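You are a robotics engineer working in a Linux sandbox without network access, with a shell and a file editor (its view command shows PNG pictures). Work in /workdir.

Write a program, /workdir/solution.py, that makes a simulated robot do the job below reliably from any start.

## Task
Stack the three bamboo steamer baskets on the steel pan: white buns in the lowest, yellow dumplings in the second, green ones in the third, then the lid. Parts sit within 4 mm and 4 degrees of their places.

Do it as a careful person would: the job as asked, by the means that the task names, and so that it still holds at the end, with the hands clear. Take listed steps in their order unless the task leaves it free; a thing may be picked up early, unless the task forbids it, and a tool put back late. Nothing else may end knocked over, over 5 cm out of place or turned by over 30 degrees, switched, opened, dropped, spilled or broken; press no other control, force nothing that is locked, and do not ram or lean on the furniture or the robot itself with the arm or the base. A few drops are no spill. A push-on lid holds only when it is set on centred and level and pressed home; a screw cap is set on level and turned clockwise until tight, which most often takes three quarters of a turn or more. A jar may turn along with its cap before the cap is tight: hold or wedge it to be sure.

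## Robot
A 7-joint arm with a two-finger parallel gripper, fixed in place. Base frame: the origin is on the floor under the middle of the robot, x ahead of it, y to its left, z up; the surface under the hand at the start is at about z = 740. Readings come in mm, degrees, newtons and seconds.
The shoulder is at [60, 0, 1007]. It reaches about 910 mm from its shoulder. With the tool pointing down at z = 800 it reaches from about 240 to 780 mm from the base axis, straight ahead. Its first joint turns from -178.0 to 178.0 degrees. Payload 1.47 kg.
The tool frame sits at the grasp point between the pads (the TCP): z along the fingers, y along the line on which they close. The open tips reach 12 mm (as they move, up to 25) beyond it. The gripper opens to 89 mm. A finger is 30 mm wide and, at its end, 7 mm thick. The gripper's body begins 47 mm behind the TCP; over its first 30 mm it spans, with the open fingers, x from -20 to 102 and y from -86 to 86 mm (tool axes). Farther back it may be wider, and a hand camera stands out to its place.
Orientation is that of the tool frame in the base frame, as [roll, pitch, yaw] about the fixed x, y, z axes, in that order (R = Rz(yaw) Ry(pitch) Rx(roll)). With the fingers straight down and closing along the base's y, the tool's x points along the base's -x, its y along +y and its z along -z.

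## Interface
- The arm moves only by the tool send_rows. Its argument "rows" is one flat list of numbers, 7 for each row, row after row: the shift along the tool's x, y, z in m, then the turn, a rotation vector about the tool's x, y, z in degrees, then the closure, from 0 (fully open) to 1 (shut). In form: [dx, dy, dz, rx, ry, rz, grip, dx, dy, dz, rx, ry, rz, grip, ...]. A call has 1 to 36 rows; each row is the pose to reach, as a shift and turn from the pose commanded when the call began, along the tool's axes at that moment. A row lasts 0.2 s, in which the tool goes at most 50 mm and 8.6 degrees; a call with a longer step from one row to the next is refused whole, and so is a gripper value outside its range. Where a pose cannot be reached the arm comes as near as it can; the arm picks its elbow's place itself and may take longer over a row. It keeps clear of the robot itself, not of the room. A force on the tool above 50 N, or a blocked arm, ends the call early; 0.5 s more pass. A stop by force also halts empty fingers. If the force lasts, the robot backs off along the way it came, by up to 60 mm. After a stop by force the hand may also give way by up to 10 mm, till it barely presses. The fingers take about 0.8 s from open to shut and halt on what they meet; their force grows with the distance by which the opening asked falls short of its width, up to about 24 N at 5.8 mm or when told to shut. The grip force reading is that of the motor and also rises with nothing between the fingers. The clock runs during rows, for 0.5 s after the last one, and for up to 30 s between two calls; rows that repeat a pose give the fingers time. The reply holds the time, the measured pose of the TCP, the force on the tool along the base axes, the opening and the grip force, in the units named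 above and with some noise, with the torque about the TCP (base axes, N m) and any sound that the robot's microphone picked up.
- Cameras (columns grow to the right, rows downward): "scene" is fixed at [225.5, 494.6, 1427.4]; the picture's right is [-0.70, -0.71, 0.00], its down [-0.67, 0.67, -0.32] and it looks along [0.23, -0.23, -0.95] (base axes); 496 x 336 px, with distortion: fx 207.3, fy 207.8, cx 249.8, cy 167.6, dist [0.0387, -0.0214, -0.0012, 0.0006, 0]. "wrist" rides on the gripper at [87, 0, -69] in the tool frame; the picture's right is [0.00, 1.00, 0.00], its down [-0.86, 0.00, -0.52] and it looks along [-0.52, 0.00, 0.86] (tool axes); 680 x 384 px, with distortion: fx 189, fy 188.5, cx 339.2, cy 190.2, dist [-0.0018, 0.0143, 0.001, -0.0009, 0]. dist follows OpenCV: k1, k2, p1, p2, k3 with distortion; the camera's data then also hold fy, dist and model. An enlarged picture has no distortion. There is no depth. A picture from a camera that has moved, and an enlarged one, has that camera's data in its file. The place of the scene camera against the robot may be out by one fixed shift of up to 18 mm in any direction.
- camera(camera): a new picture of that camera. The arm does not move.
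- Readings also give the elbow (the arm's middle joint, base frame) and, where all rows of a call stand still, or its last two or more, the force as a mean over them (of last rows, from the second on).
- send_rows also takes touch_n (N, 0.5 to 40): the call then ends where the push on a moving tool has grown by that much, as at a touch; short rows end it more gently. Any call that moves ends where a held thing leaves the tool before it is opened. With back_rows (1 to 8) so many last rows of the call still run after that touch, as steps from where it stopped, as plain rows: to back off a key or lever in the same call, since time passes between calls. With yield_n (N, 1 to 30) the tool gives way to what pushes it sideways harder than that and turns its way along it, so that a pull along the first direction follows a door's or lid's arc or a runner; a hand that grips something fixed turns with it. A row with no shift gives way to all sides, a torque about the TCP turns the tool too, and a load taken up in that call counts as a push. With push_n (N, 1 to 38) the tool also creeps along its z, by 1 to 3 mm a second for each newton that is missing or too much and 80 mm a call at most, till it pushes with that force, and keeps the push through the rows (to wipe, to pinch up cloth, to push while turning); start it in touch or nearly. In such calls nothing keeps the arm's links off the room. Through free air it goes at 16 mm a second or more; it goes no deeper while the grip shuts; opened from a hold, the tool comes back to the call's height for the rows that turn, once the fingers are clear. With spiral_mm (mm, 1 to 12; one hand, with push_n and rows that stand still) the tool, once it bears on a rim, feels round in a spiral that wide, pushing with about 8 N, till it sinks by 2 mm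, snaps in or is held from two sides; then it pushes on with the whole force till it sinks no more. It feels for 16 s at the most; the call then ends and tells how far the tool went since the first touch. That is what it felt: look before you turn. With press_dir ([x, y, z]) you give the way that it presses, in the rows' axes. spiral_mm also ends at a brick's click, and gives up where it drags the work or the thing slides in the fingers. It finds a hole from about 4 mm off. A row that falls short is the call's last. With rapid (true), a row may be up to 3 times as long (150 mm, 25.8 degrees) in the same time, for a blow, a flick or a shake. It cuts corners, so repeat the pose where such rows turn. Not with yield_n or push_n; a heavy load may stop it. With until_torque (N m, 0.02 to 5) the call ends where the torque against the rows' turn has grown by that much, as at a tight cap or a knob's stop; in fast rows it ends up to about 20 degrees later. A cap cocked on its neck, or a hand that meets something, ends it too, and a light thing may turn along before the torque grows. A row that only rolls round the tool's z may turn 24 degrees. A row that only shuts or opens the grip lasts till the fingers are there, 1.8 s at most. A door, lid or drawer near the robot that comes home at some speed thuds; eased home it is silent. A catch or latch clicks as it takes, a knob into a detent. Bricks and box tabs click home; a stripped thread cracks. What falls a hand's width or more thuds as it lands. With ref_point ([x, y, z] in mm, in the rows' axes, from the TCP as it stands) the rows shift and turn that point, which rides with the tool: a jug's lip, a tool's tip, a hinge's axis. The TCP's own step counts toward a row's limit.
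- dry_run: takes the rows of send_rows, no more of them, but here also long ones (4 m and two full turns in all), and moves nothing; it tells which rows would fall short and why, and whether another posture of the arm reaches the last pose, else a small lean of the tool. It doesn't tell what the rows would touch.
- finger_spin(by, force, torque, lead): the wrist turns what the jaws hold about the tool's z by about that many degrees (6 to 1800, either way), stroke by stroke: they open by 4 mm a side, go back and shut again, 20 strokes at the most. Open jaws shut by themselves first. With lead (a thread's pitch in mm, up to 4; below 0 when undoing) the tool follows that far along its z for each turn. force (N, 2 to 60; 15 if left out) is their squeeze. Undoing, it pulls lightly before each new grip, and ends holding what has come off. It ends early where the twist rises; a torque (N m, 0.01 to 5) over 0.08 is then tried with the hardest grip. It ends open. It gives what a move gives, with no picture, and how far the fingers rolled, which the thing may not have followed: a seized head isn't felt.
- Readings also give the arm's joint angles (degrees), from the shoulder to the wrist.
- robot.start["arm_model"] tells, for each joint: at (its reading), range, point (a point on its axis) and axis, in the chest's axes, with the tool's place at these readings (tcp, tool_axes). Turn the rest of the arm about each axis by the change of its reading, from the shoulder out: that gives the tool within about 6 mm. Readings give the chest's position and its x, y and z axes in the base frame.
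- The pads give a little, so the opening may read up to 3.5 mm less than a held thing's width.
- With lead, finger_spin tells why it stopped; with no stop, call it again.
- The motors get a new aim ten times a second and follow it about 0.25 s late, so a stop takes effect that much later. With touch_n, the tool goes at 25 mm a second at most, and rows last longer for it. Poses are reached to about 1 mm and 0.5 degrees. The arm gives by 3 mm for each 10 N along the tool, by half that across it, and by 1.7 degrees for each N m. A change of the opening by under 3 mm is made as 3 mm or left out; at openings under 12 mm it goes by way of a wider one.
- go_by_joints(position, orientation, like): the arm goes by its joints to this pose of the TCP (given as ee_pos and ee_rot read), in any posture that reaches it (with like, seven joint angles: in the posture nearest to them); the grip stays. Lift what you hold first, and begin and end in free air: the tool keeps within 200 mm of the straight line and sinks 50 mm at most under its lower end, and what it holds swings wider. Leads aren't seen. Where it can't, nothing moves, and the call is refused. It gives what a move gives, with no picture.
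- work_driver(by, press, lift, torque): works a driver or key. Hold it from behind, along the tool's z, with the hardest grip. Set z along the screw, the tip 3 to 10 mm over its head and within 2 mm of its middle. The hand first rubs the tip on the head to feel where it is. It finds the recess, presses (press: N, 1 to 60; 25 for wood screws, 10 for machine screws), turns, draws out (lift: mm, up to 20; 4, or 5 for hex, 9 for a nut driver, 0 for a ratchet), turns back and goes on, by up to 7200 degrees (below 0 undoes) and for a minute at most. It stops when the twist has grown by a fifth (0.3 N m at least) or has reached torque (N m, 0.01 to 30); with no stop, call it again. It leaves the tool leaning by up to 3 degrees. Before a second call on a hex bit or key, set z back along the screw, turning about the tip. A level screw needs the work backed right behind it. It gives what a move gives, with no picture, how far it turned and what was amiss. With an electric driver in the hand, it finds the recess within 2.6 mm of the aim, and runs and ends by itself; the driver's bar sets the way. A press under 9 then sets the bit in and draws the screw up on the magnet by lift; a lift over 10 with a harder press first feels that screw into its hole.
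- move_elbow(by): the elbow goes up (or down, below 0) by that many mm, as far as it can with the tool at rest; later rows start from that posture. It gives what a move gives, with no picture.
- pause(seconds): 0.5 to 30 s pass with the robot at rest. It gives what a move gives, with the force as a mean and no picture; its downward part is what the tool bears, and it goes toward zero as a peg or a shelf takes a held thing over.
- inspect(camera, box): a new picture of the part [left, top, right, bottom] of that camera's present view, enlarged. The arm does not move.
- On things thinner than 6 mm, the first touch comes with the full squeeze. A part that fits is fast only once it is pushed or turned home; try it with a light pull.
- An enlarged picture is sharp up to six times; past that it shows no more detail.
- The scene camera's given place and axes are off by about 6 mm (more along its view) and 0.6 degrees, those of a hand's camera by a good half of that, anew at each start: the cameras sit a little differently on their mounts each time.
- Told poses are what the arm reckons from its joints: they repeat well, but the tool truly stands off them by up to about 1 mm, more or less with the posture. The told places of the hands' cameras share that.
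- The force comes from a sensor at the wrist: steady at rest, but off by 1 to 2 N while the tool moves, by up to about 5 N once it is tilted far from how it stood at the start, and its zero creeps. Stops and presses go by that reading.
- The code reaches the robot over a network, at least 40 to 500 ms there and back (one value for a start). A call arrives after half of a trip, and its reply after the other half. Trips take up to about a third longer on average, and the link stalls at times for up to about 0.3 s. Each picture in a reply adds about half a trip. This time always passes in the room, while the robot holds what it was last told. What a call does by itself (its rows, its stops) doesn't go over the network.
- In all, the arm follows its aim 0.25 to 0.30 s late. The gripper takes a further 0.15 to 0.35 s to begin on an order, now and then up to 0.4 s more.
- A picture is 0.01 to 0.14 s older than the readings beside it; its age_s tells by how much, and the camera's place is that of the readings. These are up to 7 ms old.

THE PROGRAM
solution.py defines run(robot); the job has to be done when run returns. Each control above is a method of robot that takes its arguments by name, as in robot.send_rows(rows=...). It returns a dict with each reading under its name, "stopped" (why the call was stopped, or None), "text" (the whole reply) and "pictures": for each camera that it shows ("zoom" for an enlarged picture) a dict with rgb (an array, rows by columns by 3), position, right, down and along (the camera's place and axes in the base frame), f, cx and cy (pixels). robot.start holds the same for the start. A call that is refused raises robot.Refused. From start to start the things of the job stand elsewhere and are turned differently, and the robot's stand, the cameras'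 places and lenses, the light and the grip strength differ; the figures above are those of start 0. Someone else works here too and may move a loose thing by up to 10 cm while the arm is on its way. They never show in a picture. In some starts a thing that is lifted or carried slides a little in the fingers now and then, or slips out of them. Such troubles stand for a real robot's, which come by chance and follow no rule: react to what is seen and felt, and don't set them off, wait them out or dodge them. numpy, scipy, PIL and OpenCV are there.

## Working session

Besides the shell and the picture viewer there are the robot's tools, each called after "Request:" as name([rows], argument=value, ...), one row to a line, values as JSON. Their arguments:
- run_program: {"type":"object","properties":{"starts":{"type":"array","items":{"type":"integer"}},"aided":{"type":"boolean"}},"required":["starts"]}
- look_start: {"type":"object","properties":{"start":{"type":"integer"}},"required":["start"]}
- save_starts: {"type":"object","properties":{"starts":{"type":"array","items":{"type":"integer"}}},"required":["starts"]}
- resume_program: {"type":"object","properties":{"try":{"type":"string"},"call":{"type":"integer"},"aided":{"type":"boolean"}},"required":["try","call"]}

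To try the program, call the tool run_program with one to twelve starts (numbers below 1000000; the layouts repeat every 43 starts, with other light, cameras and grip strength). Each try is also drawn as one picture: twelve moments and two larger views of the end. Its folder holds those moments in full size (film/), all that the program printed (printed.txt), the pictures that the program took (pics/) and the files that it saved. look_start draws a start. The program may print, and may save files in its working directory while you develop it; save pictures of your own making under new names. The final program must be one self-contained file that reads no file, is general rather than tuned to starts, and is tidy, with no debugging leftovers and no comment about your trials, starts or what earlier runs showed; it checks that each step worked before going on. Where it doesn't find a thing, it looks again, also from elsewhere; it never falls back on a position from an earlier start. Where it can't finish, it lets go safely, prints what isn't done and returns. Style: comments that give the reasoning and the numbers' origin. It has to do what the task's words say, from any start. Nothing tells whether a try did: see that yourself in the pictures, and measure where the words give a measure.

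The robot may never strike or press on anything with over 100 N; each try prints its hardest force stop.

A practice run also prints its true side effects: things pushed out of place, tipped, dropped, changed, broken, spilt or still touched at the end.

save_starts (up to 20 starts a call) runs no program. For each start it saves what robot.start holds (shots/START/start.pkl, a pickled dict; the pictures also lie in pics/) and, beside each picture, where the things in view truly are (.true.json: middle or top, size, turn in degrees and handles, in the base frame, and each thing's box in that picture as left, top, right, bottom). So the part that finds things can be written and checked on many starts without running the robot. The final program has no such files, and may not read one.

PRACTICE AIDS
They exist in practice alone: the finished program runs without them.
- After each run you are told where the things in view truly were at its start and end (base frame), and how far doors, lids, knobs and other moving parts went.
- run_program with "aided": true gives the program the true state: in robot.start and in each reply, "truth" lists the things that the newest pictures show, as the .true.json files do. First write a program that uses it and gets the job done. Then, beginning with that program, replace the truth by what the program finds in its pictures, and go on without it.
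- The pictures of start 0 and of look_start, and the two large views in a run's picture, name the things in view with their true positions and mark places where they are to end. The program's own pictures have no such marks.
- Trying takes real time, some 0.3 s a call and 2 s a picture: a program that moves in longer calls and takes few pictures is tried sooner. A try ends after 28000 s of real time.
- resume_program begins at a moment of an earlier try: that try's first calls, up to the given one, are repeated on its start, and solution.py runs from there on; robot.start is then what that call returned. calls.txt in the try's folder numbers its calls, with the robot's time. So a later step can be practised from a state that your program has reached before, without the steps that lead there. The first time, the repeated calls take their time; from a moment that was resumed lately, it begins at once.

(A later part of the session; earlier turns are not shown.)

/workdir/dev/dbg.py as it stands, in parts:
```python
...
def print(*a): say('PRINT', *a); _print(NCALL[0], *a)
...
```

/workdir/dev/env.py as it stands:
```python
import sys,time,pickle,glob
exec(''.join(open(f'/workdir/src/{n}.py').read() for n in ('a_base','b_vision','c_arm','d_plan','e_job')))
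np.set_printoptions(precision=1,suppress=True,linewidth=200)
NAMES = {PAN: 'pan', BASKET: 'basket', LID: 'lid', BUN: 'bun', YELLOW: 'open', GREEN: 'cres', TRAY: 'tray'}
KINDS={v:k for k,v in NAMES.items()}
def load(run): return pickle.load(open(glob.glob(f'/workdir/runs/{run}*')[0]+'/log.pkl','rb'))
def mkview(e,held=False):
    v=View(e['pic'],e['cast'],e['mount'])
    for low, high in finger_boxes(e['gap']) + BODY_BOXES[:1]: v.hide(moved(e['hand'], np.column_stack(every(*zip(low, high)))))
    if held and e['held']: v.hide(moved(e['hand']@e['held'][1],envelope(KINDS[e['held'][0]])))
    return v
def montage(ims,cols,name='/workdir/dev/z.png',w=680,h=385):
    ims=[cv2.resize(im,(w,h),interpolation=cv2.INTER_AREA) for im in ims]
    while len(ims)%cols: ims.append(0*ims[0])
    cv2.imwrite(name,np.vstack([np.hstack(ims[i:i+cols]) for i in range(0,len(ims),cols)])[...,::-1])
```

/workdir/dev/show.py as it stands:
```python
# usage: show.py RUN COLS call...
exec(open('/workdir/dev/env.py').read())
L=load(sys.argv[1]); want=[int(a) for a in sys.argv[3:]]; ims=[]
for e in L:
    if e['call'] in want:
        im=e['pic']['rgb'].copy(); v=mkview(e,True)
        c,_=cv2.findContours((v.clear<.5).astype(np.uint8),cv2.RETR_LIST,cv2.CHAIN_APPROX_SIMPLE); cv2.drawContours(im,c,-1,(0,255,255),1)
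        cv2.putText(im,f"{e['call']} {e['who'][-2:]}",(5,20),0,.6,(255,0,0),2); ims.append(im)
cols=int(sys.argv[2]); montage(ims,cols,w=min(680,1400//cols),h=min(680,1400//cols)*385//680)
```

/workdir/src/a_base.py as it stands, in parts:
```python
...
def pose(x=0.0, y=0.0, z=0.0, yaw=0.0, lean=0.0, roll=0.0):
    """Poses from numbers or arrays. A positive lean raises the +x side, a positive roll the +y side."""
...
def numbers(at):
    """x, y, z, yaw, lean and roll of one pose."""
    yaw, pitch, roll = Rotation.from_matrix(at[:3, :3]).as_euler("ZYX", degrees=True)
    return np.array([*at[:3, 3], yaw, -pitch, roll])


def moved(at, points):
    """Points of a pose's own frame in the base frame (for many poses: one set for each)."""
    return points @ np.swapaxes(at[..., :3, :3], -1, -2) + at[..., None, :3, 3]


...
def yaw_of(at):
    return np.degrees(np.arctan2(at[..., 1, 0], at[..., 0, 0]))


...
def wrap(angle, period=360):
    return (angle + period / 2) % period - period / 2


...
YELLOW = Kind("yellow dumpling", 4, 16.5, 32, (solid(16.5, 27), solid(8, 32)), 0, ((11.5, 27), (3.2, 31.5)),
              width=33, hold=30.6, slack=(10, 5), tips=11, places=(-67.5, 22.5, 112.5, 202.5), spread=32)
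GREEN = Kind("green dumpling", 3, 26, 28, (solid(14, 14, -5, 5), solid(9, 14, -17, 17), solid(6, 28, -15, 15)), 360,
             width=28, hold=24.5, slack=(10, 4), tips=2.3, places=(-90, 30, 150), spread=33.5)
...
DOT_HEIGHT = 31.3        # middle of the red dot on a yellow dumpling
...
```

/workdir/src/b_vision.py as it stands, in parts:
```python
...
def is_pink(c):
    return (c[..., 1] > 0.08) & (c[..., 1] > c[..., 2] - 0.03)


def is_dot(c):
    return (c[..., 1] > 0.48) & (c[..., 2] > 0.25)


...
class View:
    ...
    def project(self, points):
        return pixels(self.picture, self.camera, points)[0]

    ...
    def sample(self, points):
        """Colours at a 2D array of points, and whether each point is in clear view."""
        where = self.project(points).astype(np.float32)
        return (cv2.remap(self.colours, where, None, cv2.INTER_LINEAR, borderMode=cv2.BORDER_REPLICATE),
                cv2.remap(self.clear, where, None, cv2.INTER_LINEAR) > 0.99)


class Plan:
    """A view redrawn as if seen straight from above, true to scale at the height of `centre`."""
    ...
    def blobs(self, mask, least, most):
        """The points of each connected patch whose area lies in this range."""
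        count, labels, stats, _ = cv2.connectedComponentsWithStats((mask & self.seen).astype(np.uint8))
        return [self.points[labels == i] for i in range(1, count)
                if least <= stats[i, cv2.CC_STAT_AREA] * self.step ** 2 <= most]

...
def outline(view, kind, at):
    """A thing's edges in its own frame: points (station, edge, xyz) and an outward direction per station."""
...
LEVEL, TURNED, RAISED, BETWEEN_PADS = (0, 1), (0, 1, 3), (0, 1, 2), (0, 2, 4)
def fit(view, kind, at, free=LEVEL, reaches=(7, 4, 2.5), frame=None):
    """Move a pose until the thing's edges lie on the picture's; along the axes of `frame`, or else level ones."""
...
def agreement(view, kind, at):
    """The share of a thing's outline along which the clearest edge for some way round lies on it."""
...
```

View /workdir/dev/z.png

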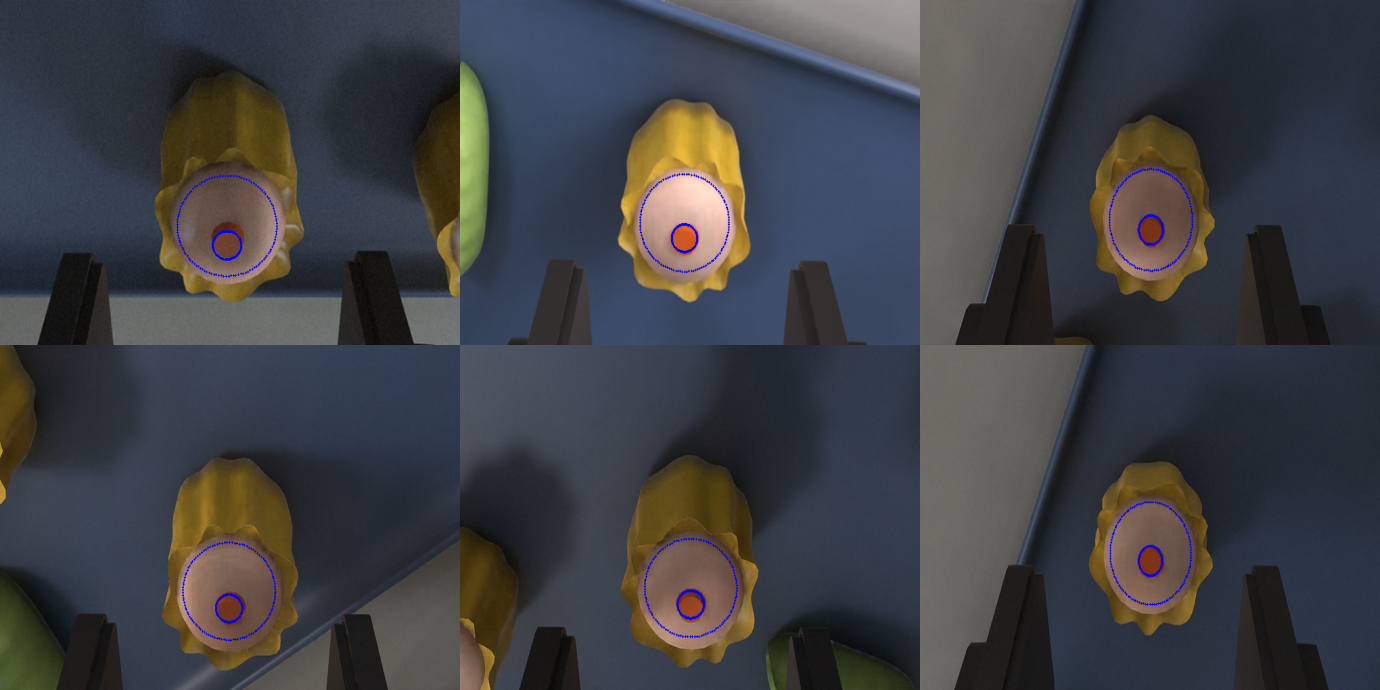

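```bash
cd /workdir; cat > dev/t6.py <<'EOF'
exec(open('dev/env.py').read())
rows=[]
for run in sys.argv[1:]:
    L=load(run)
    for e in L:
        who=e['who'][-2]
        if who not in('take','review','notice_food') or not e['truth'] or np.allclose(e['mount'],np.eye(4)): continue
        v=mkview(e)
        for t in e['truth']:
            if 'open' not in t['name'] or t['tilt']>3: continue
            c=np.array(t['centre']); foot=c[2]-16
            if who=='take' and np.linalg.norm(np.array(e['args'][0])-c)>8: continue
            if who=='review' and foot<800: continue
            p=Plan(v,np.r_[c[:2],foot+DOT_HEIGHT],9,0.15)
            b=p.blobs(is_dot(p.colours),10,110)
            if len(b)!=1: continue
            d=b[0].mean(0)-np.r_[c[:2],foot+DOT_HEIGHT]
            ray=c+(0,0,15)-v.camera[:3,3]; h=ray[:2]/np.linalg.norm(ray[:2]); tan=np.linalg.norm(ray[:2])/-ray[2]
            # pink patch
            p2=Plan(v,np.r_[c[:2],foot+26],18,0.2); m=(is_pink(p2.colours)|is_dot(p2.colours))&p2.seen
            m=cv2.morphologyEx(m.astype(np.uint8),cv2.MORPH_CLOSE,np.ones((9,9),np.uint8))
            bb=p2.blobs(m>0,200,900)
            d2=bb[0].mean(0)-np.r_[c[:2],foot+26] if bb else np.full(3,np.nan); r2=np.sqrt(len(bb[0])*.04/np.pi) if bb else np.nan
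            rows.append((who,run,tan,d[:2]@h,np.cross(h,d[:2]),np.sqrt(len(b[0])*.0225/np.pi),d2[:2]@h,np.cross(h,d2[:2]),r2,foot))
np.set_printoptions(precision=2)
for who in ('take','review','notice_food'):
  for run in sys.argv[1:]:
    R=np.array([r[2:] for r in rows if r[0]==who and r[1]==run])
    if len(R): print(who,run,len(R),np.nanmean(R,0),np.nanstd(R,0))
EOF
python3 dev/t6.py 021_start9 021_start6 021_start18 021_start15 021_start21 021_start33 2>&1 | grep -v Deprec | grep -v rows.append; grep -h "cal " runs/021*/trace.txt
```

```text
take 021_start9 11 [  0.79  -0.4    0.38   2.18   2.81   0.32  13.59 744.  ] [0.07 0.14 1.33 0.14 0.1  1.39 0.08 0.  ]
take 021_start6 11 [  0.81  -0.35   0.97   3.67   1.01   0.95  13.49 744.  ] [0.08 0.51 0.64 0.04 0.35 0.61 0.06 0.  ]
take 021_start18 6 [  0.72  -0.75  -0.37   3.56   0.48  -0.44  13.27 744.  ] [0.2  0.23 0.27 0.08 0.41 0.3  0.12 0.  ]
take 021_start15 4 [  0.6    0.84   0.56   3.64   1.76   0.56  13.3  744.  ] [0.11 0.57 0.32 0.03 0.69 0.31 0.08 0.  ]
take 021_start21 4 [  0.71   0.28   0.97   3.66   1.32   0.96  13.41 744.  ] [0.04 0.34 0.84 0.01 0.34 0.81 0.06 0.  ]
take 021_start33 4 [  0.6   -0.3   -0.45   3.71   0.59  -0.47  13.44 744.  ] [0.2  0.19 0.35 0.03 0.49 0.36 0.13 0.  ]
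review 021_start6 16 [  0.16  -0.65   0.33   3.4   -0.11   0.11  12.85 846.  ] [0.01 0.6  0.66 0.03 0.36 0.51 0.05 0.  ]
review 021_start18 20 [  0.16  -0.31  -0.02   3.32  -0.04  -0.14  12.71 846.  ] [0.01 0.67 0.84 0.08 0.72 0.89 0.15 0.  ]
review 021_start15 18 [  0.15   0.01   0.28   3.45   0.24   0.24  12.68 846.  ] [0.01 0.52 0.56 0.07 0.49 0.5  0.16 0.  ]
review 021_start21 14 [  0.15  -0.    -0.29   3.23   0.1   -0.29  12.91 846.  ] [0.01 0.95 1.2  0.07 0.72 0.86 0.09 0.  ]
review 021_start33 18 [  0.15   0.3   -0.15   3.53   0.46  -0.14  12.92 846.  ] [0.02 0.8  0.75 0.03 0.91 0.89 0.03 0.  ]
notice_food 021_start9 56 [  0.19   0.48   0.1    3.12   1.12   0.22  13.11 744.  ] [0.1  1.41 1.13 0.09 1.82 1.57 0.16 0.  ]
notice_food 021_start6 46 [  0.18  -0.6    0.4    3.12   0.08   0.34  12.85 744.  ] [0.09 1.14 0.68 0.13 0.76 0.46 0.11 0.  ]
notice_food 021_start18 26 [  0.17  -0.32  -0.19   3.08   0.11  -0.28  12.86 744.  ] [0.1  0.81 0.96 0.12 0.96 0.97 0.12 0.  ]
notice_food 021_start15 30 [  0.2   -0.13   0.27   3.26   0.4    0.28  12.75 744.  ] [0.09 0.51 0.5  0.12 0.32 0.5  0.08 0.  ]
notice_food 021_start21 22 [  0.19  -0.44  -0.33   2.85  -0.24  -0.53  12.74 744.  ] [0.09 1.49 1.04 0.18 1.43 0.86 0.42 0.  ]
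notice_food 021_start33 26 [  0.19   0.27  -0.32   3.33   0.71  -0.4   12.83 744.  ] [0.09 0.56 0.65 0.11 0.76 0.73 0.06 0.  ]
16 cal [4, 4, 4, 4, 4] miss 0.07 [0.83, 1.12, 0.36, 0.01, 0.08, -0.17] cast [0.  1.6 7.3]
17 cal [4, 3, 4, 4, 4] miss 0.08 [0.88, 0.61, -0.05, 0.01, -0.2, -0.18] cast [ 0.  -2.9 -1.2]
16 cal [4, 4, 4, 4, 4] miss 0.33 [0.15, 0.69, -0.99, -0.15, -0.14, 0.17] cast [0.  3.2 2.6]
16 cal [4, 4, 4, 4, 4] miss 0.10 [2.55, -2.64, 1.93, 0.0, 0.05, -0.02] cast [0.  2.6 5.3]
17 cal [4, 3, 4, 4, 4] miss 0.09 [-0.08, 2.06, -1.17, -0.01, 0.03, 0.07] cast [0.  3.6 6.2]
18 cal [4, 4, 4, 4, 4] miss 0.11 [0.48, 2.26, 4.96, 0.22, 0.03, 0.13] cast [ 0.  -1.7  2.2]
```

```bash
cd /workdir; cat > dev/t7.py <<'EOF'
exec(open('dev/env.py').read())
import dataclasses
cases=[]
for run in sys.argv[1:]:
    L=load(run); n={}
    for e in L:
        who=e['who'][-2]
        if who not in('take','review','notice_food') or not e['truth'] or np.allclose(e['mount'],np.eye(4)): continue
        v=mkview(e)
        for t in e['truth']:
            if 'open' not in t['name'] or t['tilt']>3: continue
            c=np.array(t['centre']); foot=c[2]-16
            if who=='take' and np.linalg.norm(np.array(e['args'][0])-c)>8: continue
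            if who=='review' and foot<800: continue
            if v.sample(c[None,None]+(0,0,15))[1].all() and n.get(who,0)<8: cases.append((who,v,c,foot)); n[who]=n.get(who,0)+1
np.set_printoptions(precision=2)
rng=np.random.default_rng(0)
for rings in (((11.5,27),(3.2,31.5)),((12.8,26),),((12.8,27),),((12.8,26),(3.3,31.3)),((12.8,27),(3.3,31.3)),((13,26.5),(3.4,31.3)),((13.2,27),(3.5,31.3))):
    K=dataclasses.replace(YELLOW,rings=rings); out={}
    for who,v,c,foot in cases:
        at=fit(v,K,pose(*(c[:2]+rng.normal(0,1.5,2)),foot)); d=at[:2,3]-c[:2]
        ray=c-v.camera[:3,3]; h=ray[:2]/np.linalg.norm(ray[:2])
        out.setdefault(who,[]).append((d@h,np.linalg.norm(d),agreement(v,K,at)))
    print(rings)
    for who,R in out.items():
        R=np.array(R); print('   ',who,len(R),'along %.2f+-%.2f  err %.2f max %.2f agree %.2f min %.2f'%(R[:,0].mean(),R[:,0].std(),R[:,1].mean(),R[:,1].max(),R[:,2].mean(),R[:,2].min()))
EOF
python3 dev/t7.py 021_start9 021_start6 021_start18 021_start15 021_start21 021_start33; python3 dev/show.py 021_start18 2 175 176 188 189; sed -n '/^169/,/^200/p' runs/021_start18*/trace.txt
```

```text
((11.5, 27), (3.2, 31.5))
    notice_food 48 along -0.02+-1.05  err 1.26 max 2.50 agree 1.00 min 1.00
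    take 34 along 0.64+-1.28  err 1.52 max 3.59 agree 0.66 min 0.20
    review 40 along -0.11+-0.73  err 0.96 max 1.97 agree 1.00 min 1.00
((12.8, 26),)
    notice_food 48 along 0.38+-1.21  err 1.45 max 3.47 agree 0.42 min 0.17
    take 34 along 1.33+-0.91  err 1.72 max 3.12 agree 0.84 min 0.66
    review 40 along -0.22+-0.90  err 1.12 max 2.55 agree 0.55 min 0.12
((12.8, 27),)
    notice_food 48 along 0.20+-1.39  err 1.56 max 4.03 agree 0.41 min 0.09
    take 34 along 0.65+-0.87  err 1.37 max 2.47 agree 0.86 min 0.52
    review 40 along -0.41+-0.98  err 1.24 max 2.66 agree 0.54 min 0.11
((12.8, 26), (3.3, 31.3))
    notice_food 48 along 0.02+-1.03  err 1.25 max 2.30 agree 1.00 min 1.00
    take 34 along 0.79+-1.01  err 1.51 max 3.47 agree 0.88 min 0.38
    review 40 along -0.12+-0.73  err 0.97 max 2.10 agree 1.00 min 1.00
((12.8, 27), (3.3, 31.3))
    notice_food 48 along -0.06+-1.03  err 1.25 max 2.38 agree 1.00 min 1.00
    take 34 along 0.48+-0.90  err 1.33 max 2.33 agree 0.99 min 0.88
    review 40 along -0.17+-0.73  err 0.97 max 2.12 agree 1.00 min 1.00
((13, 26.5), (3.4, 31.3))
    notice_food 48 along -0.02+-1.03  err 1.25 max 2.29 agree 1.00 min 1.00
    take 34 along 0.64+-0.94  err 1.38 max 2.53 agree 0.95 min 0.82
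    review 40 along -0.15+-0.73  err 0.97 max 2.09 agree 1.00 min 1.00
((13.2, 27), (3.5, 31.3))
    notice_food 48 along -0.07+-1.03  err 1.25 max 2.33 agree 1.00 min 1.00
    take 34 along 0.48+-0.89  err 1.33 max 2.31 agree 1.00 min 0.99
    review 40 along -0.19+-0.73  err 0.98 max 2.16 agree 1.00 min 1.00
```

View /workdir/dev/z.png

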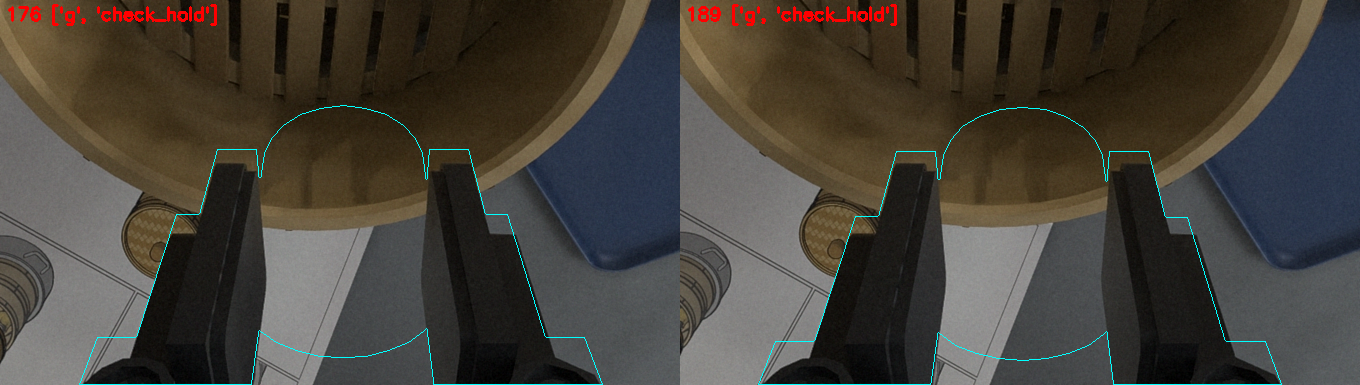

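```bash
cd /workdir; awk '$1>=118 && $1<=235 || /miss/' runs/021_start18*/trace.txt | sed -n '1,200p' | awk '/^118|^119|^12[0-9]/{f=1} f' | head -90; grep -n "" runs/021_start18*/calls.txt | sed -n '168,176p'
```

```text
119 review open top err [-0.2  1.7  0.5] yaw -0.6 tilt 0.0/0
121 fetch open [349.  596.2 744.    0. ] err [-1.   1.2  0. ] yaw 0.0 tilt 0.0/0
125   down short 0.8  [-1.0, -0.1, -0.2] [348.4 595.2 781.6  45.    5.   -0.1] tw -19 st 566 xy 0.4
126 took open [348.6 595.  781.7  45.    4.9   0.4] tw -19 st 565 gap 30.8 F 1.1
128 hold 30.8 1.4 err [1.8 0.1 0.8] yaw 0.0 tilt 0.1/0
131   down short 0.1  [-1.0, 0.2, -0.5] [563.2 412.4 883.7  15.3   5.    0.1] tw -24 st 567 xy 0.3
135 review open top err [-0.1  1.3  0.5] yaw -0.6 tilt 0.0/0 
     miss 1.5 err [-0.2  0.7  0. ] yaw 0.0 tilt 0.0/0
137 fetch open [294.2 562.2 744.    0. ] err [0.2 1.2 0. ] yaw 0.0 tilt 0.0/0
141   down short 0.1  [-0.9, 0.8, -0.8] [289.9 553.8 782.6  60.2  14.8   0. ] tw -7 st 463 xy 0.2
142 STOP stopped in row 2: the held thing left the tool; the commanded pose is now the measured one [-0.7, 0.4, -0.4] 30.4
143 took open [290.  553.6 782.6  60.   15.2  -0.1] tw -7 st 462 gap 30.8 F 0.2
145 hold 30.8 1.0 err [ 0.9 -0.6  0.5] yaw 0.0 tilt 0.1/0
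148   down short 0.4  [-0.7, 0.2, -0.4] [597.  397.4 885.7 -44.7  15.    0.1] tw -81 st 596 xy 0.6
152 review open top err [-0.   1.5  0.5] yaw -0.6 tilt 0.0/0 
     miss 3.1 err [-0.1  1.4  0. ] yaw 0.0 tilt 0.0/0 
     miss 1.5 err [-0.2  0.9  0. ] yaw 0.0 tilt 0.0/0
155   down short -0.3  [-0.9, 0.4, -0.7] [601.9 395.1 882.5 119.8  -5.   -0. ] tw 84 st 610 xy 0.1
156 took open [601.9 395.1 882.5 119.8  -5.   -0. ] tw 84 st 610 gap 30.8 F 0.4
158 hold 30.8 0.4 err [-0.4  0.6 -0. ] yaw 0.0 tilt 0.0/0
161   down short 0.3  [-0.4, 0.6, -0.7] [603.1 392.5 883.9 120.3  -5.    0. ] tw 84 st 609 xy 0.3
165 review open top err [-0.   1.1  0.5] yaw -0.6 tilt 0.0/0 
     miss 0.7 err [-0.1  0.7  0. ] yaw 0.0 tilt 0.0/0 
     miss 1.5 err [-0.1  0.6  0. ] yaw 0.0 tilt 0.0/0
167 fetch open [417.1 492.6 744.    0. ] err [-0.9  1.6  0. ] yaw 0.0 tilt 0.0/0
171   down short 0.1  [-0.5, 0.4, -0.2] [418.4 494.3 780.9  74.9  -4.9  -0.1] tw 21 st 555 xy 0.4
172 STOP stopped in row 2: the held thing left the tool; the commanded pose is now the measured one [-0.3, 0.6, -0.4] 30.8
173 took open [418.3 494.3 780.9  74.9  -4.7   0.4] tw 21 st 555 gap 30.8 F 0.0
176 PRINT yellow dumpling: it is not in the fingers; trying again
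179 review open top err [-0.3  1.5  0.5] yaw -0.6 tilt 0.0/0 
     miss 0.7 err [-0.2  0.8  0. ] yaw 0.0 tilt 0.0/0 
     miss 1.4 err [-0.3  0.9  0. ] yaw 0.0 tilt 0.0/0
181 fetch open [416.8 493.  744.    0. ] err [-0.2  2.   0. ] yaw 0.0 tilt 0.0/0
185   down short -0.2  [-1.0, 1.0, -0.3] [417.7 494.3 780.6  74.8  -4.9   0.2] tw 21 st 555 xy 0.1
186 took open [417.7 494.4 780.8  74.8  -4.9   0.2] tw 21 st 555 gap 30.8 F 0.0
189 PRINT yellow dumpling: it is not in the fingers; trying again
192 review open top err [-0.2  1.7  0.5] yaw -0.6 tilt 0.0/0 
     miss 0.7 err [-0.1  1.   0. ] yaw 0.0 tilt 0.0/0 
     miss 1.4 err [-0.2  1.1  0. ] yaw 0.0 tilt 0.0/0
194 fetch open [416.8 493.  744.    0. ] err [-0.2  2.   0. ] yaw 0.0 tilt 0.0/0
198   down short 0.5  [-0.6, 0.9, -0.2] [417.7 494.5 781.3  59.9  -5.1   0. ] tw 6 st 557 xy 0.4
199 took open [417.7 494.4 781.4  59.9  -5.1  -0.1] tw 6 st 557 gap 31.1 F 0.5
202 hold 31.1 0.2 err [-0.2 -0.9  0.8] yaw 0.0 tilt 0.0/0
205   down short -0.2  [-0.7, 0.6, -0.3] [587.5 450.4 883.4 -89.8  -5.   -0. ] tw -130 st 615 xy 0.3
209 review open top err [-0.1  1.7  0.5] yaw -0.6 tilt 0.0/0 
     miss 0.6 err [-0.   0.9  0. ] yaw 0.0 tilt 0.0/0 
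     miss 1.5 err [-0.2  1.   0. ] yaw 0.0 tilt 0.0/0 
     miss 2.1 err [-0.5  0.7  0. ] yaw 0.0 tilt 0.0/0
211 fetch open [352.7 524.  744.    0. ] err [-0.3  1.   0. ] yaw 0.0 tilt 0.0/0
215   down short -0.8  [-1.0, 0.8, 0.3] [349.  517.4 781.   59.9   9.9  -0. ] tw -1 st 475 xy 0.4
216 took open [349.1 517.5 781.4  59.9   9.9  -0. ] tw -1 st 475 gap 30.8 F 1.0
218 hold 30.8 0.8 err [ 1.4 -0.7  0. ] yaw 0.0 tilt 4.8/5
221   down short 0.4  [-0.9, 0.7, -0.4] [617.7 435.6 885.2 -29.7  15.3   0.3] tw -68 st 618 xy 0.5
225 review open top err [-0.3  1.7  0.5] yaw -0.6 tilt 0.0/0 
     miss 1.7 err [-0.3  1.2  0. ] yaw 0.0 tilt 0.0/0 
     miss 1.5 err [-0.4  1.1  0. ] yaw 0.0 tilt 0.0/0 
     miss 2.7 err [-0.8  1.5  0. ] yaw 0.0 tilt 0.0/0 
     miss 2.2 err [-0.8  0.8  0. ] yaw 0.0 tilt 0.0/0
227 review basket top err [-0.3  1.8  0.5] yaw -0.6 tilt 0.0/0
229 fetch basket [583.8 164.8 740.  -44.4] err [-0.2  0.8  0.5] yaw 0.6 tilt 0.0/0
233   down short -0.2  [-0.9, 0.9, 0.2] [545.8 217.5 793.3  35.5  -0.   -0.1] tw 11 st 457 xy 0.2
234 took basket [545.9 217.5 793.4  35.5  -0.1   0.3] tw 11 st 458 gap 7.2 F 27.8
     miss 2.2 err [0.4 1.2 0.8] yaw 0.2 tilt 0.0/0
     miss 3.1 err [0.3 1.4 0. ] yaw 0.3 tilt 0.0/0
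     miss 3.2 err [-0.7  0.6  0. ] yaw 0.4 tilt 0.0/0
     miss 3.1 err [-0.4  0.7  0. ] yaw 0.3 tilt 0.0/0
     miss 3.2 err [0.3 0.7 0. ] yaw 0.3 tilt 0.0/0
     miss 3.2 err [0.  0.7 0. ] yaw 0.1 tilt 0.0/0
     miss 3.2 err [-0.   0.8  0. ] yaw 0.5 tilt 0.0/0
     miss 3.3 err [-0.1  0.9  0. ] yaw 0.5 tilt 0.0/0
     miss 2.0 err [0.4 1.8 0. ] yaw -0.6 tilt 0.0/0 
     miss 3.2 err [-0.  1.  0.] yaw 0.3 tilt 0.0/0
     miss 2.0 err [0.3 1.4 0. ] yaw -0.3 tilt 0.0/0 
     miss 3.2 err [-0.1  0.7  0. ] yaw 0.4 tilt 0.0/0 
     miss 2.2 err [0.5 1.  0. ] yaw -0.6 tilt 0.0/0
     miss 0.9 err [0.3 1.1 0.1] yaw -0.9 tilt 0.0/0
168:168 392.3 s send_rows
169:169 392.6 s inspect
170:170 396.1 s send_rows
171:171 400.7 s send_rows
172:172 402.9 s send_rows
173:173 404.1 s send_rows
174:174 409.2 s send_rows
175:175 413.0 s send_rows
176:176 413.3 s inspect
```

```bash
cd /workdir; sed -n '/^234 took/,$p' runs/021_start18*/trace.txt | cut -c1-250; echo ======; sed -n '/^6[0-9] /,/^100 /p' runs/021_start15*/trace.txt | head -40
```

```text
234 took basket [545.9 217.5 793.4  35.5  -0.1   0.3] tw 11 st 458 gap 7.2 F 27.8
236 hold 7.2 28.3 err [0.2 0.1 0.1] yaw -0.1 tilt 0.1/0
239   down short 2.6 touch [-0.9, 0.8, 0.4] [533.8 440.4 937.1  72.8  -0.    0. ] tw 30 st 598 xy 1.0
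243 review basket top err [-0.2  1.1  0.5] yaw -0.6 tilt 0.0/0 
     miss 2.2 err [0.4 1.2 0.8] yaw 0.2 tilt 0.0/0
245 review cres top err [0.2 1.3 0.5] yaw 0.2 tilt 0.0/0
247 fetch cres [246.5 508.5 744.  -54.2] err [-0.5  1.5  0. ] yaw 0.8 tilt 0.0/0
252   down short -0.2  [-0.9, 0.9, 0.1] [245.9 509.5 770.9 -54.7  -0.    0. ] tw -125 st 466 xy 0.8
253 took cres [247.1 508.8 771.1 -54.7  -0.    0. ] tw -125 st 466 gap 24.8 F 2.1
256 hold 24.8 2.5 err [ 0.8 -2.4 -0.6] yaw -0.4 tilt 10.2/11
259   down short 0.2  [-1.2, 0.9, -0.2] [622.7 433.3 925.2 112.7   0.1 -10. ] tw 75 st 612 xy 0.2
263 review cres top err [0.2 1.3 0.5] yaw 0.2 tilt 0.0/0 
     miss 3.1 err [0.3 1.4 0. ] yaw 0.3 tilt 0.0/0
265   down short 27.8 touch [-1.1, 0.3, 0.7] [625.8 434.8 953.2 113.2   5.8  -8.1] tw 76 st 624 xy 0.7
265 PRINT green dumpling: the fingers met something on the way down; trying again
268 review cres top err [0.3 1.4 0.5] yaw 0.2 tilt 0.0/0 
     miss 3.2 err [-0.7  0.6  0. ] yaw 0.4 tilt 0.0/0
270   down short 26.6 touch [-1.6, 0.6, 0.0] [624.8 435.2 952.  113.3   6.1  -7.8] tw 76 st 625 xy 0.5
270 PRINT green dumpling: the fingers met something on the way down; trying again
273 review cres top err [0.6 1.6 0.5] yaw 0.2 tilt 0.0/0 
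     miss 3.1 err [-0.4  0.7  0. ] yaw 0.3 tilt 0.0/0
275   down short 26.8 touch [-0.9, 0.6, -0.2] [625.4 435.2 952.2 113.2   6.   -8. ] tw 76 st 624 xy 0.2
275 PRINT green dumpling: the fingers met something on the way down; trying again
278 review cres top err [0.3 0.6 0.5] yaw 0.2 tilt 0.0/0 
     miss 3.2 err [0.3 0.7 0. ] yaw 0.3 tilt 0.0/0
280   down short 26.5 touch [-1.8, 0.4, 0.5] [626.1 435.2 951.9 113.6   5.8  -7.9] tw 76 st 626 xy 0.2
280 PRINT green dumpling: the fingers met something on the way down; trying again
283 review cres top err [-0.1  0.5  0.5] yaw -0.8 tilt 0.0/0 
     miss 3.2 err [0.  0.7 0. ] yaw 0.1 tilt 0.0/0
285   down short 27.3 touch [-1.6, 0.5, 0.7] [626.8 434.8 952.7 113.2   6.1  -8.1] tw 76 st 625 xy 0.2
285 PRINT green dumpling: the fingers met something on the way down; trying again
288 review cres top err [-0.1  1.7  0.5] yaw -0.8 tilt 0.0/0 
     miss 3.2 err [-0.   0.8  0. ] yaw 0.5 tilt 0.0/0
290   down short 26.6 touch [-1.5, 1.1, 0.2] [626.1 435.1 952.  113.3   6.1  -7.9] tw 76 st 625 xy 0.7
290 PRINT green dumpling: the fingers met something on the way down; trying again
293 review cres top err [-0.1  1.7  0.5] yaw -0.8 tilt 0.0/0 
     miss 3.3 err [-0.1  0.9  0. ] yaw 0.5 tilt 0.0/0
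295 fetch cres [350.  456.7 744.  -67. ] err [-0.   0.7  0. ] yaw 0.0 tilt 0.0/0
300   down short -0.4  [-1.1, 1.1, 0.0] [351.4 454.7 770.7 -67.   -0.   -0.1] tw -124 st 464 xy 0.5
301 took cres [351.5 454.8 771.  -67.   -0.    0. ] tw -124 st 464 gap 24.5 F 2.4
303 hold 24.8 2.5 err [-2.3  0.  -0.7] yaw -0.4 tilt 9.2/9
306   down short -0.0  [-0.9, 0.7, 0.1] [594.6 393.3 926.5  -6.9   6.1  -7. ] tw -43 st 613 xy 0.8
310 review cres top err [-0.1  1.9  0.5] yaw -0.8 tilt 0.0/0 
     miss 2.0 err [0.4 1.8 0. ] yaw -0.6 tilt 0.0/0 
     miss 3.2 err [-0.  1.  0.] yaw 0.3 tilt 0.0/0
312 fetch cres [290.2 434.8 744.  -43. ] err [0.2 0.8 0. ] yaw 0.0 tilt 0.0/0
316   down short -0.2  [-1.1, 0.9, 0.0] [291.7 434.4 770.9 136.7  -0.    0. ] tw 75 st 416 xy 0.5
317 took cres [291.7 434.4 771.1 136.7  -0.    0. ] tw 75 st 416 gap 25.2 F 2.0
319 hold 25.2 1.9 err [-0.3 -0.1  0. ] yaw -1.2 tilt 11.8/12
322   down short -0.4  [-1.2, 0.9, 0.2] [573.  438.  926.3  52.9   5.8  10. ] tw 12 st 606 xy 0.5
326 review cres top err [-0.1  1.6  0.5] yaw -0.8 tilt 0.0/0 
     miss 2.0 err [0.3 1.4 0. ] yaw -0.3 tilt 0.0/0 
     miss 3.2 err [-0.1  0.7  0. ] yaw 0.4 tilt 0.0/0 
     miss 2.2 err [0.5 1.  0. ] yaw -0.6 tilt 0.0/0
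328 review lid top err [-0.3  1.6  0.5] yaw -0.8 tilt 0.0/0
330 fetch lid [460.  291.1 740.  -46.2] err [0.  1.1 0.5] yaw -0.2 tilt 0.0/0
334   down short -0.3  [-0.8, 0.4, -0.2] [458.4 293.4 798.7 -46.3   6.9   0.1] tw -83 st 417 xy 0.5
335 took lid [458.4 293.5 798.9 -46.3   6.9   0.1] tw -83 st 417 gap 25.9 F 27.7
337 hold 25.9 27.4 err [-0.5  0.7 -0.2] yaw -0.4 tilt 3.9/0
340   down short 2.1 touch [-0.4, 0.4, 0.1] [595.7 421.4 991.8  -7.3   3.2  -0. ] tw -45 st 638 xy 0.9
342 TEXT time_s: 826.5 | ee_pos: [593.8, 420.3, 1024.6] | ee_rot: [180.0, -3.2, -7.3] | force: [-0.4, 0.8, -0.2] | wrist_torque: [-0.11, -0.07, -0.02] | finger_gap: 46.4 | grasp_force: 0.0 | joint angles: [36.9, 55.2, 9.4, 24.8, -10.2, 98.1, 47.8] | 
344 review lid top err [0.  1.6 0.5] yaw -0.8 tilt 0.0/0 
     miss 0.9 err [0.3 1.1 0.1] yaw -0.9 tilt 0.0/0
344 PRINT Done: the steamer is stacked and closed.
======
60 hold 41.3 1.4 err [ 0.2 -0.6 -0.2] yaw 0.0 tilt 0.1/0
63   down short 0.2  [-0.3, -0.3, -0.1] [578.2 427.4 828.9 128.5  20.    0.1] tw 89 st 603 xy 0.3
67 review bun top err [ 0.5 -0.6  0.5] yaw -0.1 tilt 0.0/0 
     miss 0.9 err [ 0.1 -0.2  0.5] yaw 0.0 tilt 0.0/0
69 fetch bun [354.5 634.4 744.    0. ] err [-0.5  0.4  0.5] yaw 0.0 tilt 0.0/0
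74   down short 13.9 touch [0.0, -0.1, 0.2] [358.  630.3 786.6 -45.2  -4.8  -0. ] tw -110 st 615 xy 0.1
74 PRINT white bun: the fingers met something on the way down; trying again
77 review bun top err [ 1.1 -0.5  0.5] yaw -0.1 tilt 0.0/0 
     miss 0.8 err [ 0.7 -0.2  0.5] yaw 0.0 tilt 0.0/0
79 fetch bun [354.9 634.1 744.    0. ] err [-0.1  0.1  0.5] yaw 0.0 tilt 0.0/0
84   down short -0.3  [-0.1, -0.1, 0.0] [354.5 632.  772.4 -89.9  -5.2   0.1] tw -155 st 601 xy 0.6
85 took bun [354.7 632.  772.9 -89.9  -4.7   0.1] tw -155 st 603 gap 39.8 F 1.2
88 hold 39.8 1.9 err [-0.3  0.7 -0.1] yaw 0.0 tilt 5.0/5
91   down short 0.4  [0.0, -0.5, -0.1] [593.9 390.3 828.   83.1 -10.1  -0.1] tw 47 st 621 xy 0.7
95 review bun top err [ 0.4 -0.5  0.5] yaw -0.1 tilt 0.0/0 
     miss 1.1 err [ 0.6 -0.9  0.5] yaw 0.0 tilt 0.0/0 
     miss 0.9 err [ 0.  -0.2  0.5] yaw 0.0 tilt 0.0/0
97 fetch bun [386.7 592.3 744.    0. ] err [-0.3  0.3  0.5] yaw 0.0 tilt 0.0/0
101   down short -0.1  [-0.1, -0.2, -0.2] [382.7 584.  774.8  60.1  20.1  -0. ] tw -1 st 512 xy 0.2
102 took bun [382.8 584.  775.6  60.1  20.1  -0. ] tw -1 st 512 gap 41.3 F 1.4
104 hold 41.3 1.1 err [-0.5 -0.5  0.5] yaw 0.0 tilt 0.3/0
107   down short 0.6  [-0.3, -0.1, -0.3] [618.7 427.  829.3  23.1  20.    0.2] tw -14 st 551 xy 0.2
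111 review bun top err [ 0.7 -0.4  0.5] yaw -0.1 tilt 0.0/0 
     miss 1.1 err [ 0.9 -0.8  0.5] yaw 0.0 tilt 0.0/0 
     miss 0.9 err [ 0.4 -0.2  0.5] yaw 0.0 tilt 0.0/0 
     miss 1.5 err [ 0.6 -0.7  0.5] yaw 0.0 tilt 0.0/0
113 review basket top err [ 0.8 -0.2  0.5] yaw -0.1 tilt 0.0/0
115 fetch basket [733.7 287.4 740.  -20.3] err [ 0.7 -0.6  0.5] yaw -0.3 tilt 0.0/0
119   down short -0.2  [-0.1, -0.1, 0.1] [700.4 230.8 793.3 -30.4  -0.   -0. ] tw -50 st 606 xy 0.5
120 took basket [700.4 230.9 793.5 -30.4  -0.   -0. ] tw -50 st 606 gap 6.6 F 28.1
122 hold 6.6 28.4 err [-0.5  0.9 -0.3] yaw 0.4 tilt 0.1/0
125   down short 2.9 touch [0.2, -0.3, 0.0] [577.7 355.8 888.4 -16.7  -0.   -0. ] tw -51 st 567 xy 0.2
129 review basket top err [ 0.8 -0.1  0.5] yaw -0.1 tilt 0.0/0 
     miss 1.5 err [ 0.7 -0.8  1.3] yaw 0.3 tilt 0.0/0
131 review open top err [ 1.  -0.7  0.5] yaw 0.3 tilt 0.0/0
133 fetch open [314.7 597.9 744.    0. ] err [ 0.7 -0.1  0. ] yaw 0.0 tilt 0.0/0
137   down short -0.2  [-0.1, -0.1, 0.1] [313.6 596.1 780.6  59.9   5.   -0.1] tw -7 st 551 xy 0.4
138 STOP stopped in row 2: the held thing left the tool; the commanded pose is now the measured one [-0.1, -0.1, 0.1] 30.4
139 took open [313.7 596.1 781.3  60.    5.   -0.1] tw -7 st 551 gap 30.8 F 0.6
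141 hold 30.8 0.4 err [-0.1  0.3 -0.2] yaw 0.0 tilt 0.1/0
```

```bash
cd /workdir; cat > dev/t8.py <<'EOF'
exec(open('dev/env.py').read())
K=KINDS[sys.argv[1]]; ims=[]
np.set_printoptions(precision=1)
for run in sys.argv[2:]:
    L=load(run)
    for e in L:
        who=e['who'][-2]
        if who not in('take',) or not e['truth']: continue
        v=mkview(e)
        for t in e['truth']:
            if NAMES[K] not in t['name'] or t['tilt']>3: continue
            c=np.array(t['centre']); foot=744
            if np.linalg.norm(np.array(e['args'][0])-c)>8: continue
            at=fit(v,K,pose(*c[:2],foot,t['yaw']),TURNED if K is GREEN else LEVEL); d=at[:3,3]-c
            h=e['hand']; q=numbers(h)
            print(run,e['call'],'hand x %.1f y %.1f yaw %.1f'%(d[:2]@h[:2,0],d[:2]@h[:2,1],wrap(yaw_of(at)-t['yaw'])),'agree %.2f'%agreement(v,K,at),'rel yaw %.0f lean %.0f roll %.0f'%(wrap(q[3]-t['yaw']),q[4],q[5]),c,t['size'])
            im=e['pic']['rgb'].copy()
            for p in v.project(moved(at,outline(v,K,at)[0].reshape(-1,3))): cv2.circle(im,tuple(p.astype(int)),1,(255,0,0),-1)
            ims.append(im)
montage(ims[:9],3,w=460,h=345)
EOF
python3 dev/t8.py bun 021_start18 021_start15 021_start21 021_start33 021_start9 021_start6; python3 dev/t8.py cres 021_start18 021_start15 021_start21 021_start33
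```

```text
021_start18 54 hand x 0.3 y 0.4 yaw 0.0 agree 1.00 rel yaw 142 lean 20 roll 0 [417. 639. 759.] [44.0, 44.0, 31.0]
021_start18 70 hand x -0.1 y -1.2 yaw 0.0 agree 1.00 rel yaw -140 lean -5 roll 0 [485. 535. 759.] [44.0, 44.0, 31.0]
021_start18 86 hand x -1.3 y 1.2 yaw 0.0 agree 1.00 rel yaw 43 lean -5 roll 0 [415. 563. 759.] [44.0, 44.0, 31.0]
021_start15 55 hand x 0.1 y -0.5 yaw 0.0 agree 1.00 rel yaw 34 lean 20 roll -0 [462. 590. 759.] [44.0, 44.0, 31.0]
021_start15 72 hand x -0.4 y -0.6 yaw 0.0 agree 0.94 rel yaw 0 lean -5 roll 0 [355. 634. 759.] [44.0, 44.0, 31.0]
021_start15 82 hand x -0.3 y 0.1 yaw 0.0 agree 1.00 rel yaw -45 lean -5 roll 0 [355. 634. 759.] [44.0, 44.0, 31.0]
021_start15 99 hand x -0.9 y -0.4 yaw 0.0 agree 1.00 rel yaw 82 lean 20 roll -0 [387. 592. 759.] [44.0, 44.0, 31.0]
021_start21 47 hand x -1.1 y -0.2 yaw 0.0 agree 1.00 rel yaw 144 lean 25 roll 0 [183. 777. 759.] [44.0, 44.0, 31.0]
021_start21 63 hand x -0.7 y -0.6 yaw 0.0 agree 1.00 rel yaw 147 lean 20 roll 0 [291. 716. 759.] [44.0, 44.0, 31.0]
021_start21 81 hand x -0.9 y -0.5 yaw 0.0 agree 1.00 rel yaw -60 lean -5 roll 0 [216. 709. 759.] [44.0, 44.0, 31.0]
021_start33 47 hand x -0.1 y 0.6 yaw 0.0 agree 1.00 rel yaw 139 lean 20 roll 0 [356. 678. 759.] [44.0, 44.0, 31.0]
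021_start33 64 hand x -1.0 y -0.7 yaw 0.0 agree 1.00 rel yaw -143 lean -5 roll -0 [451. 599. 759.] [44.0, 44.0, 31.0]
021_start33 78 hand x -0.7 y -0.6 yaw 0.0 agree 1.00 rel yaw -139 lean -5 roll 0 [450. 600. 759.] [44.0, 44.0, 31.0]
021_start33 96 hand x 0.3 y 0.2 yaw 0.0 agree 1.00 rel yaw 115 lean 15 roll -0 [376. 605. 759.] [44.0, 44.0, 31.0]
021_start9 55 hand x -1.2 y -1.5 yaw 0.0 agree 1.00 rel yaw 10 lean -5 roll 0 [243. 661. 759.] [44.0, 44.0, 31.0]
021_start9 72 hand x -0.4 y 1.6 yaw 0.0 agree 1.00 rel yaw 121 lean 10 roll 0 [237. 585. 759.] [44.0, 44.0, 31.0]
021_start9 90 hand x 0.7 y 0.9 yaw 0.0 agree 1.00 rel yaw 178 lean -5 roll 0 [305. 553. 759.] [44.0, 44.0, 31.0]
021_start6 61 hand x -0.1 y -1.2 yaw 0.0 agree 1.00 rel yaw 135 lean 25 roll -0 [360. 666. 759.] [44.0, 44.0, 31.0]
021_start6 78 hand x -1.4 y -1.0 yaw 0.0 agree 1.00 rel yaw -177 lean -5 roll 0 [439. 570. 759.] [44.0, 44.0, 31.0]
021_start6 92 hand x 0.9 y 0.0 yaw 0.0 agree 1.00 rel yaw 56 lean 15 roll 0 [441. 571. 759.] [44.0, 44.0, 31.0]
021_start6 108 hand x 1.0 y -0.4 yaw 0.0 agree 1.00 rel yaw 36 lean -5 roll -0 [366. 591. 759.] [44.0, 44.0, 31.0]
021_start18 250 hand x -1.9 y 0.6 yaw 0.2 agree 1.00 rel yaw 1 lean -0 roll 0 [247. 507. 758.] [52.0, 28.0, 28.0]
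021_start18 298 hand x -1.3 y 0.3 yaw 0.0 agree 0.99 rel yaw 0 lean -0 roll -0 [350. 456. 758.] [52.0, 28.0, 28.0]
021_start18 314 hand x -0.6 y -1.1 yaw -0.1 agree 1.00 rel yaw -180 lean -0 roll 0 [290. 434. 758.] [52.0, 28.0, 28.0]
021_start15 234 hand x -0.1 y 0.7 yaw 0.5 agree 0.99 rel yaw 1 lean -0 roll -0 [364. 468. 758.] [52.0, 28.0, 28.0]
021_start15 251 hand x -0.9 y -0.4 yaw 0.6 agree 1.00 rel yaw 1 lean -0 roll -0 [250. 480. 758.] [52.0, 28.0, 28.0]
021_start15 267 hand x -2.1 y 0.6 yaw -0.0 agree 1.00 rel yaw -179 lean 0 roll -0 [316. 427. 758.] [52.0, 28.0, 28.0]
021_start21 207 hand x 0.5 y 0.9 yaw -0.6 agree 0.99 rel yaw -1 lean 0 roll 0 [209. 583. 758.] [52.0, 28.0, 28.0]
021_start21 224 hand x 0.6 y 0.2 yaw -0.9 agree 1.00 rel yaw -0 lean -0 roll -0 [ 94. 581. 758.] [52.0, 28.0, 28.0]
021_start21 241 hand x -1.9 y -0.5 yaw -1.0 agree 1.00 rel yaw 179 lean 0 roll 0 [166. 536. 758.] [52.0, 28.0, 28.0]
021_start33 230 hand x -0.5 y -0.7 yaw -0.9 agree 1.00 rel yaw -180 lean -0 roll -0 [346. 483. 758.] [52.0, 28.0, 28.0]
021_start33 247 hand x -2.7 y 0.8 yaw -0.2 agree 0.97 rel yaw -0 lean -0 roll 0 [233. 501. 758.] [52.0, 28.0, 28.0]
021_start33 263 hand x 0.4 y -1.3 yaw -0.8 agree 1.00 rel yaw 180 lean 0 roll 0 [296. 444. 758.] [52.0, 28.0, 28.0]
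```

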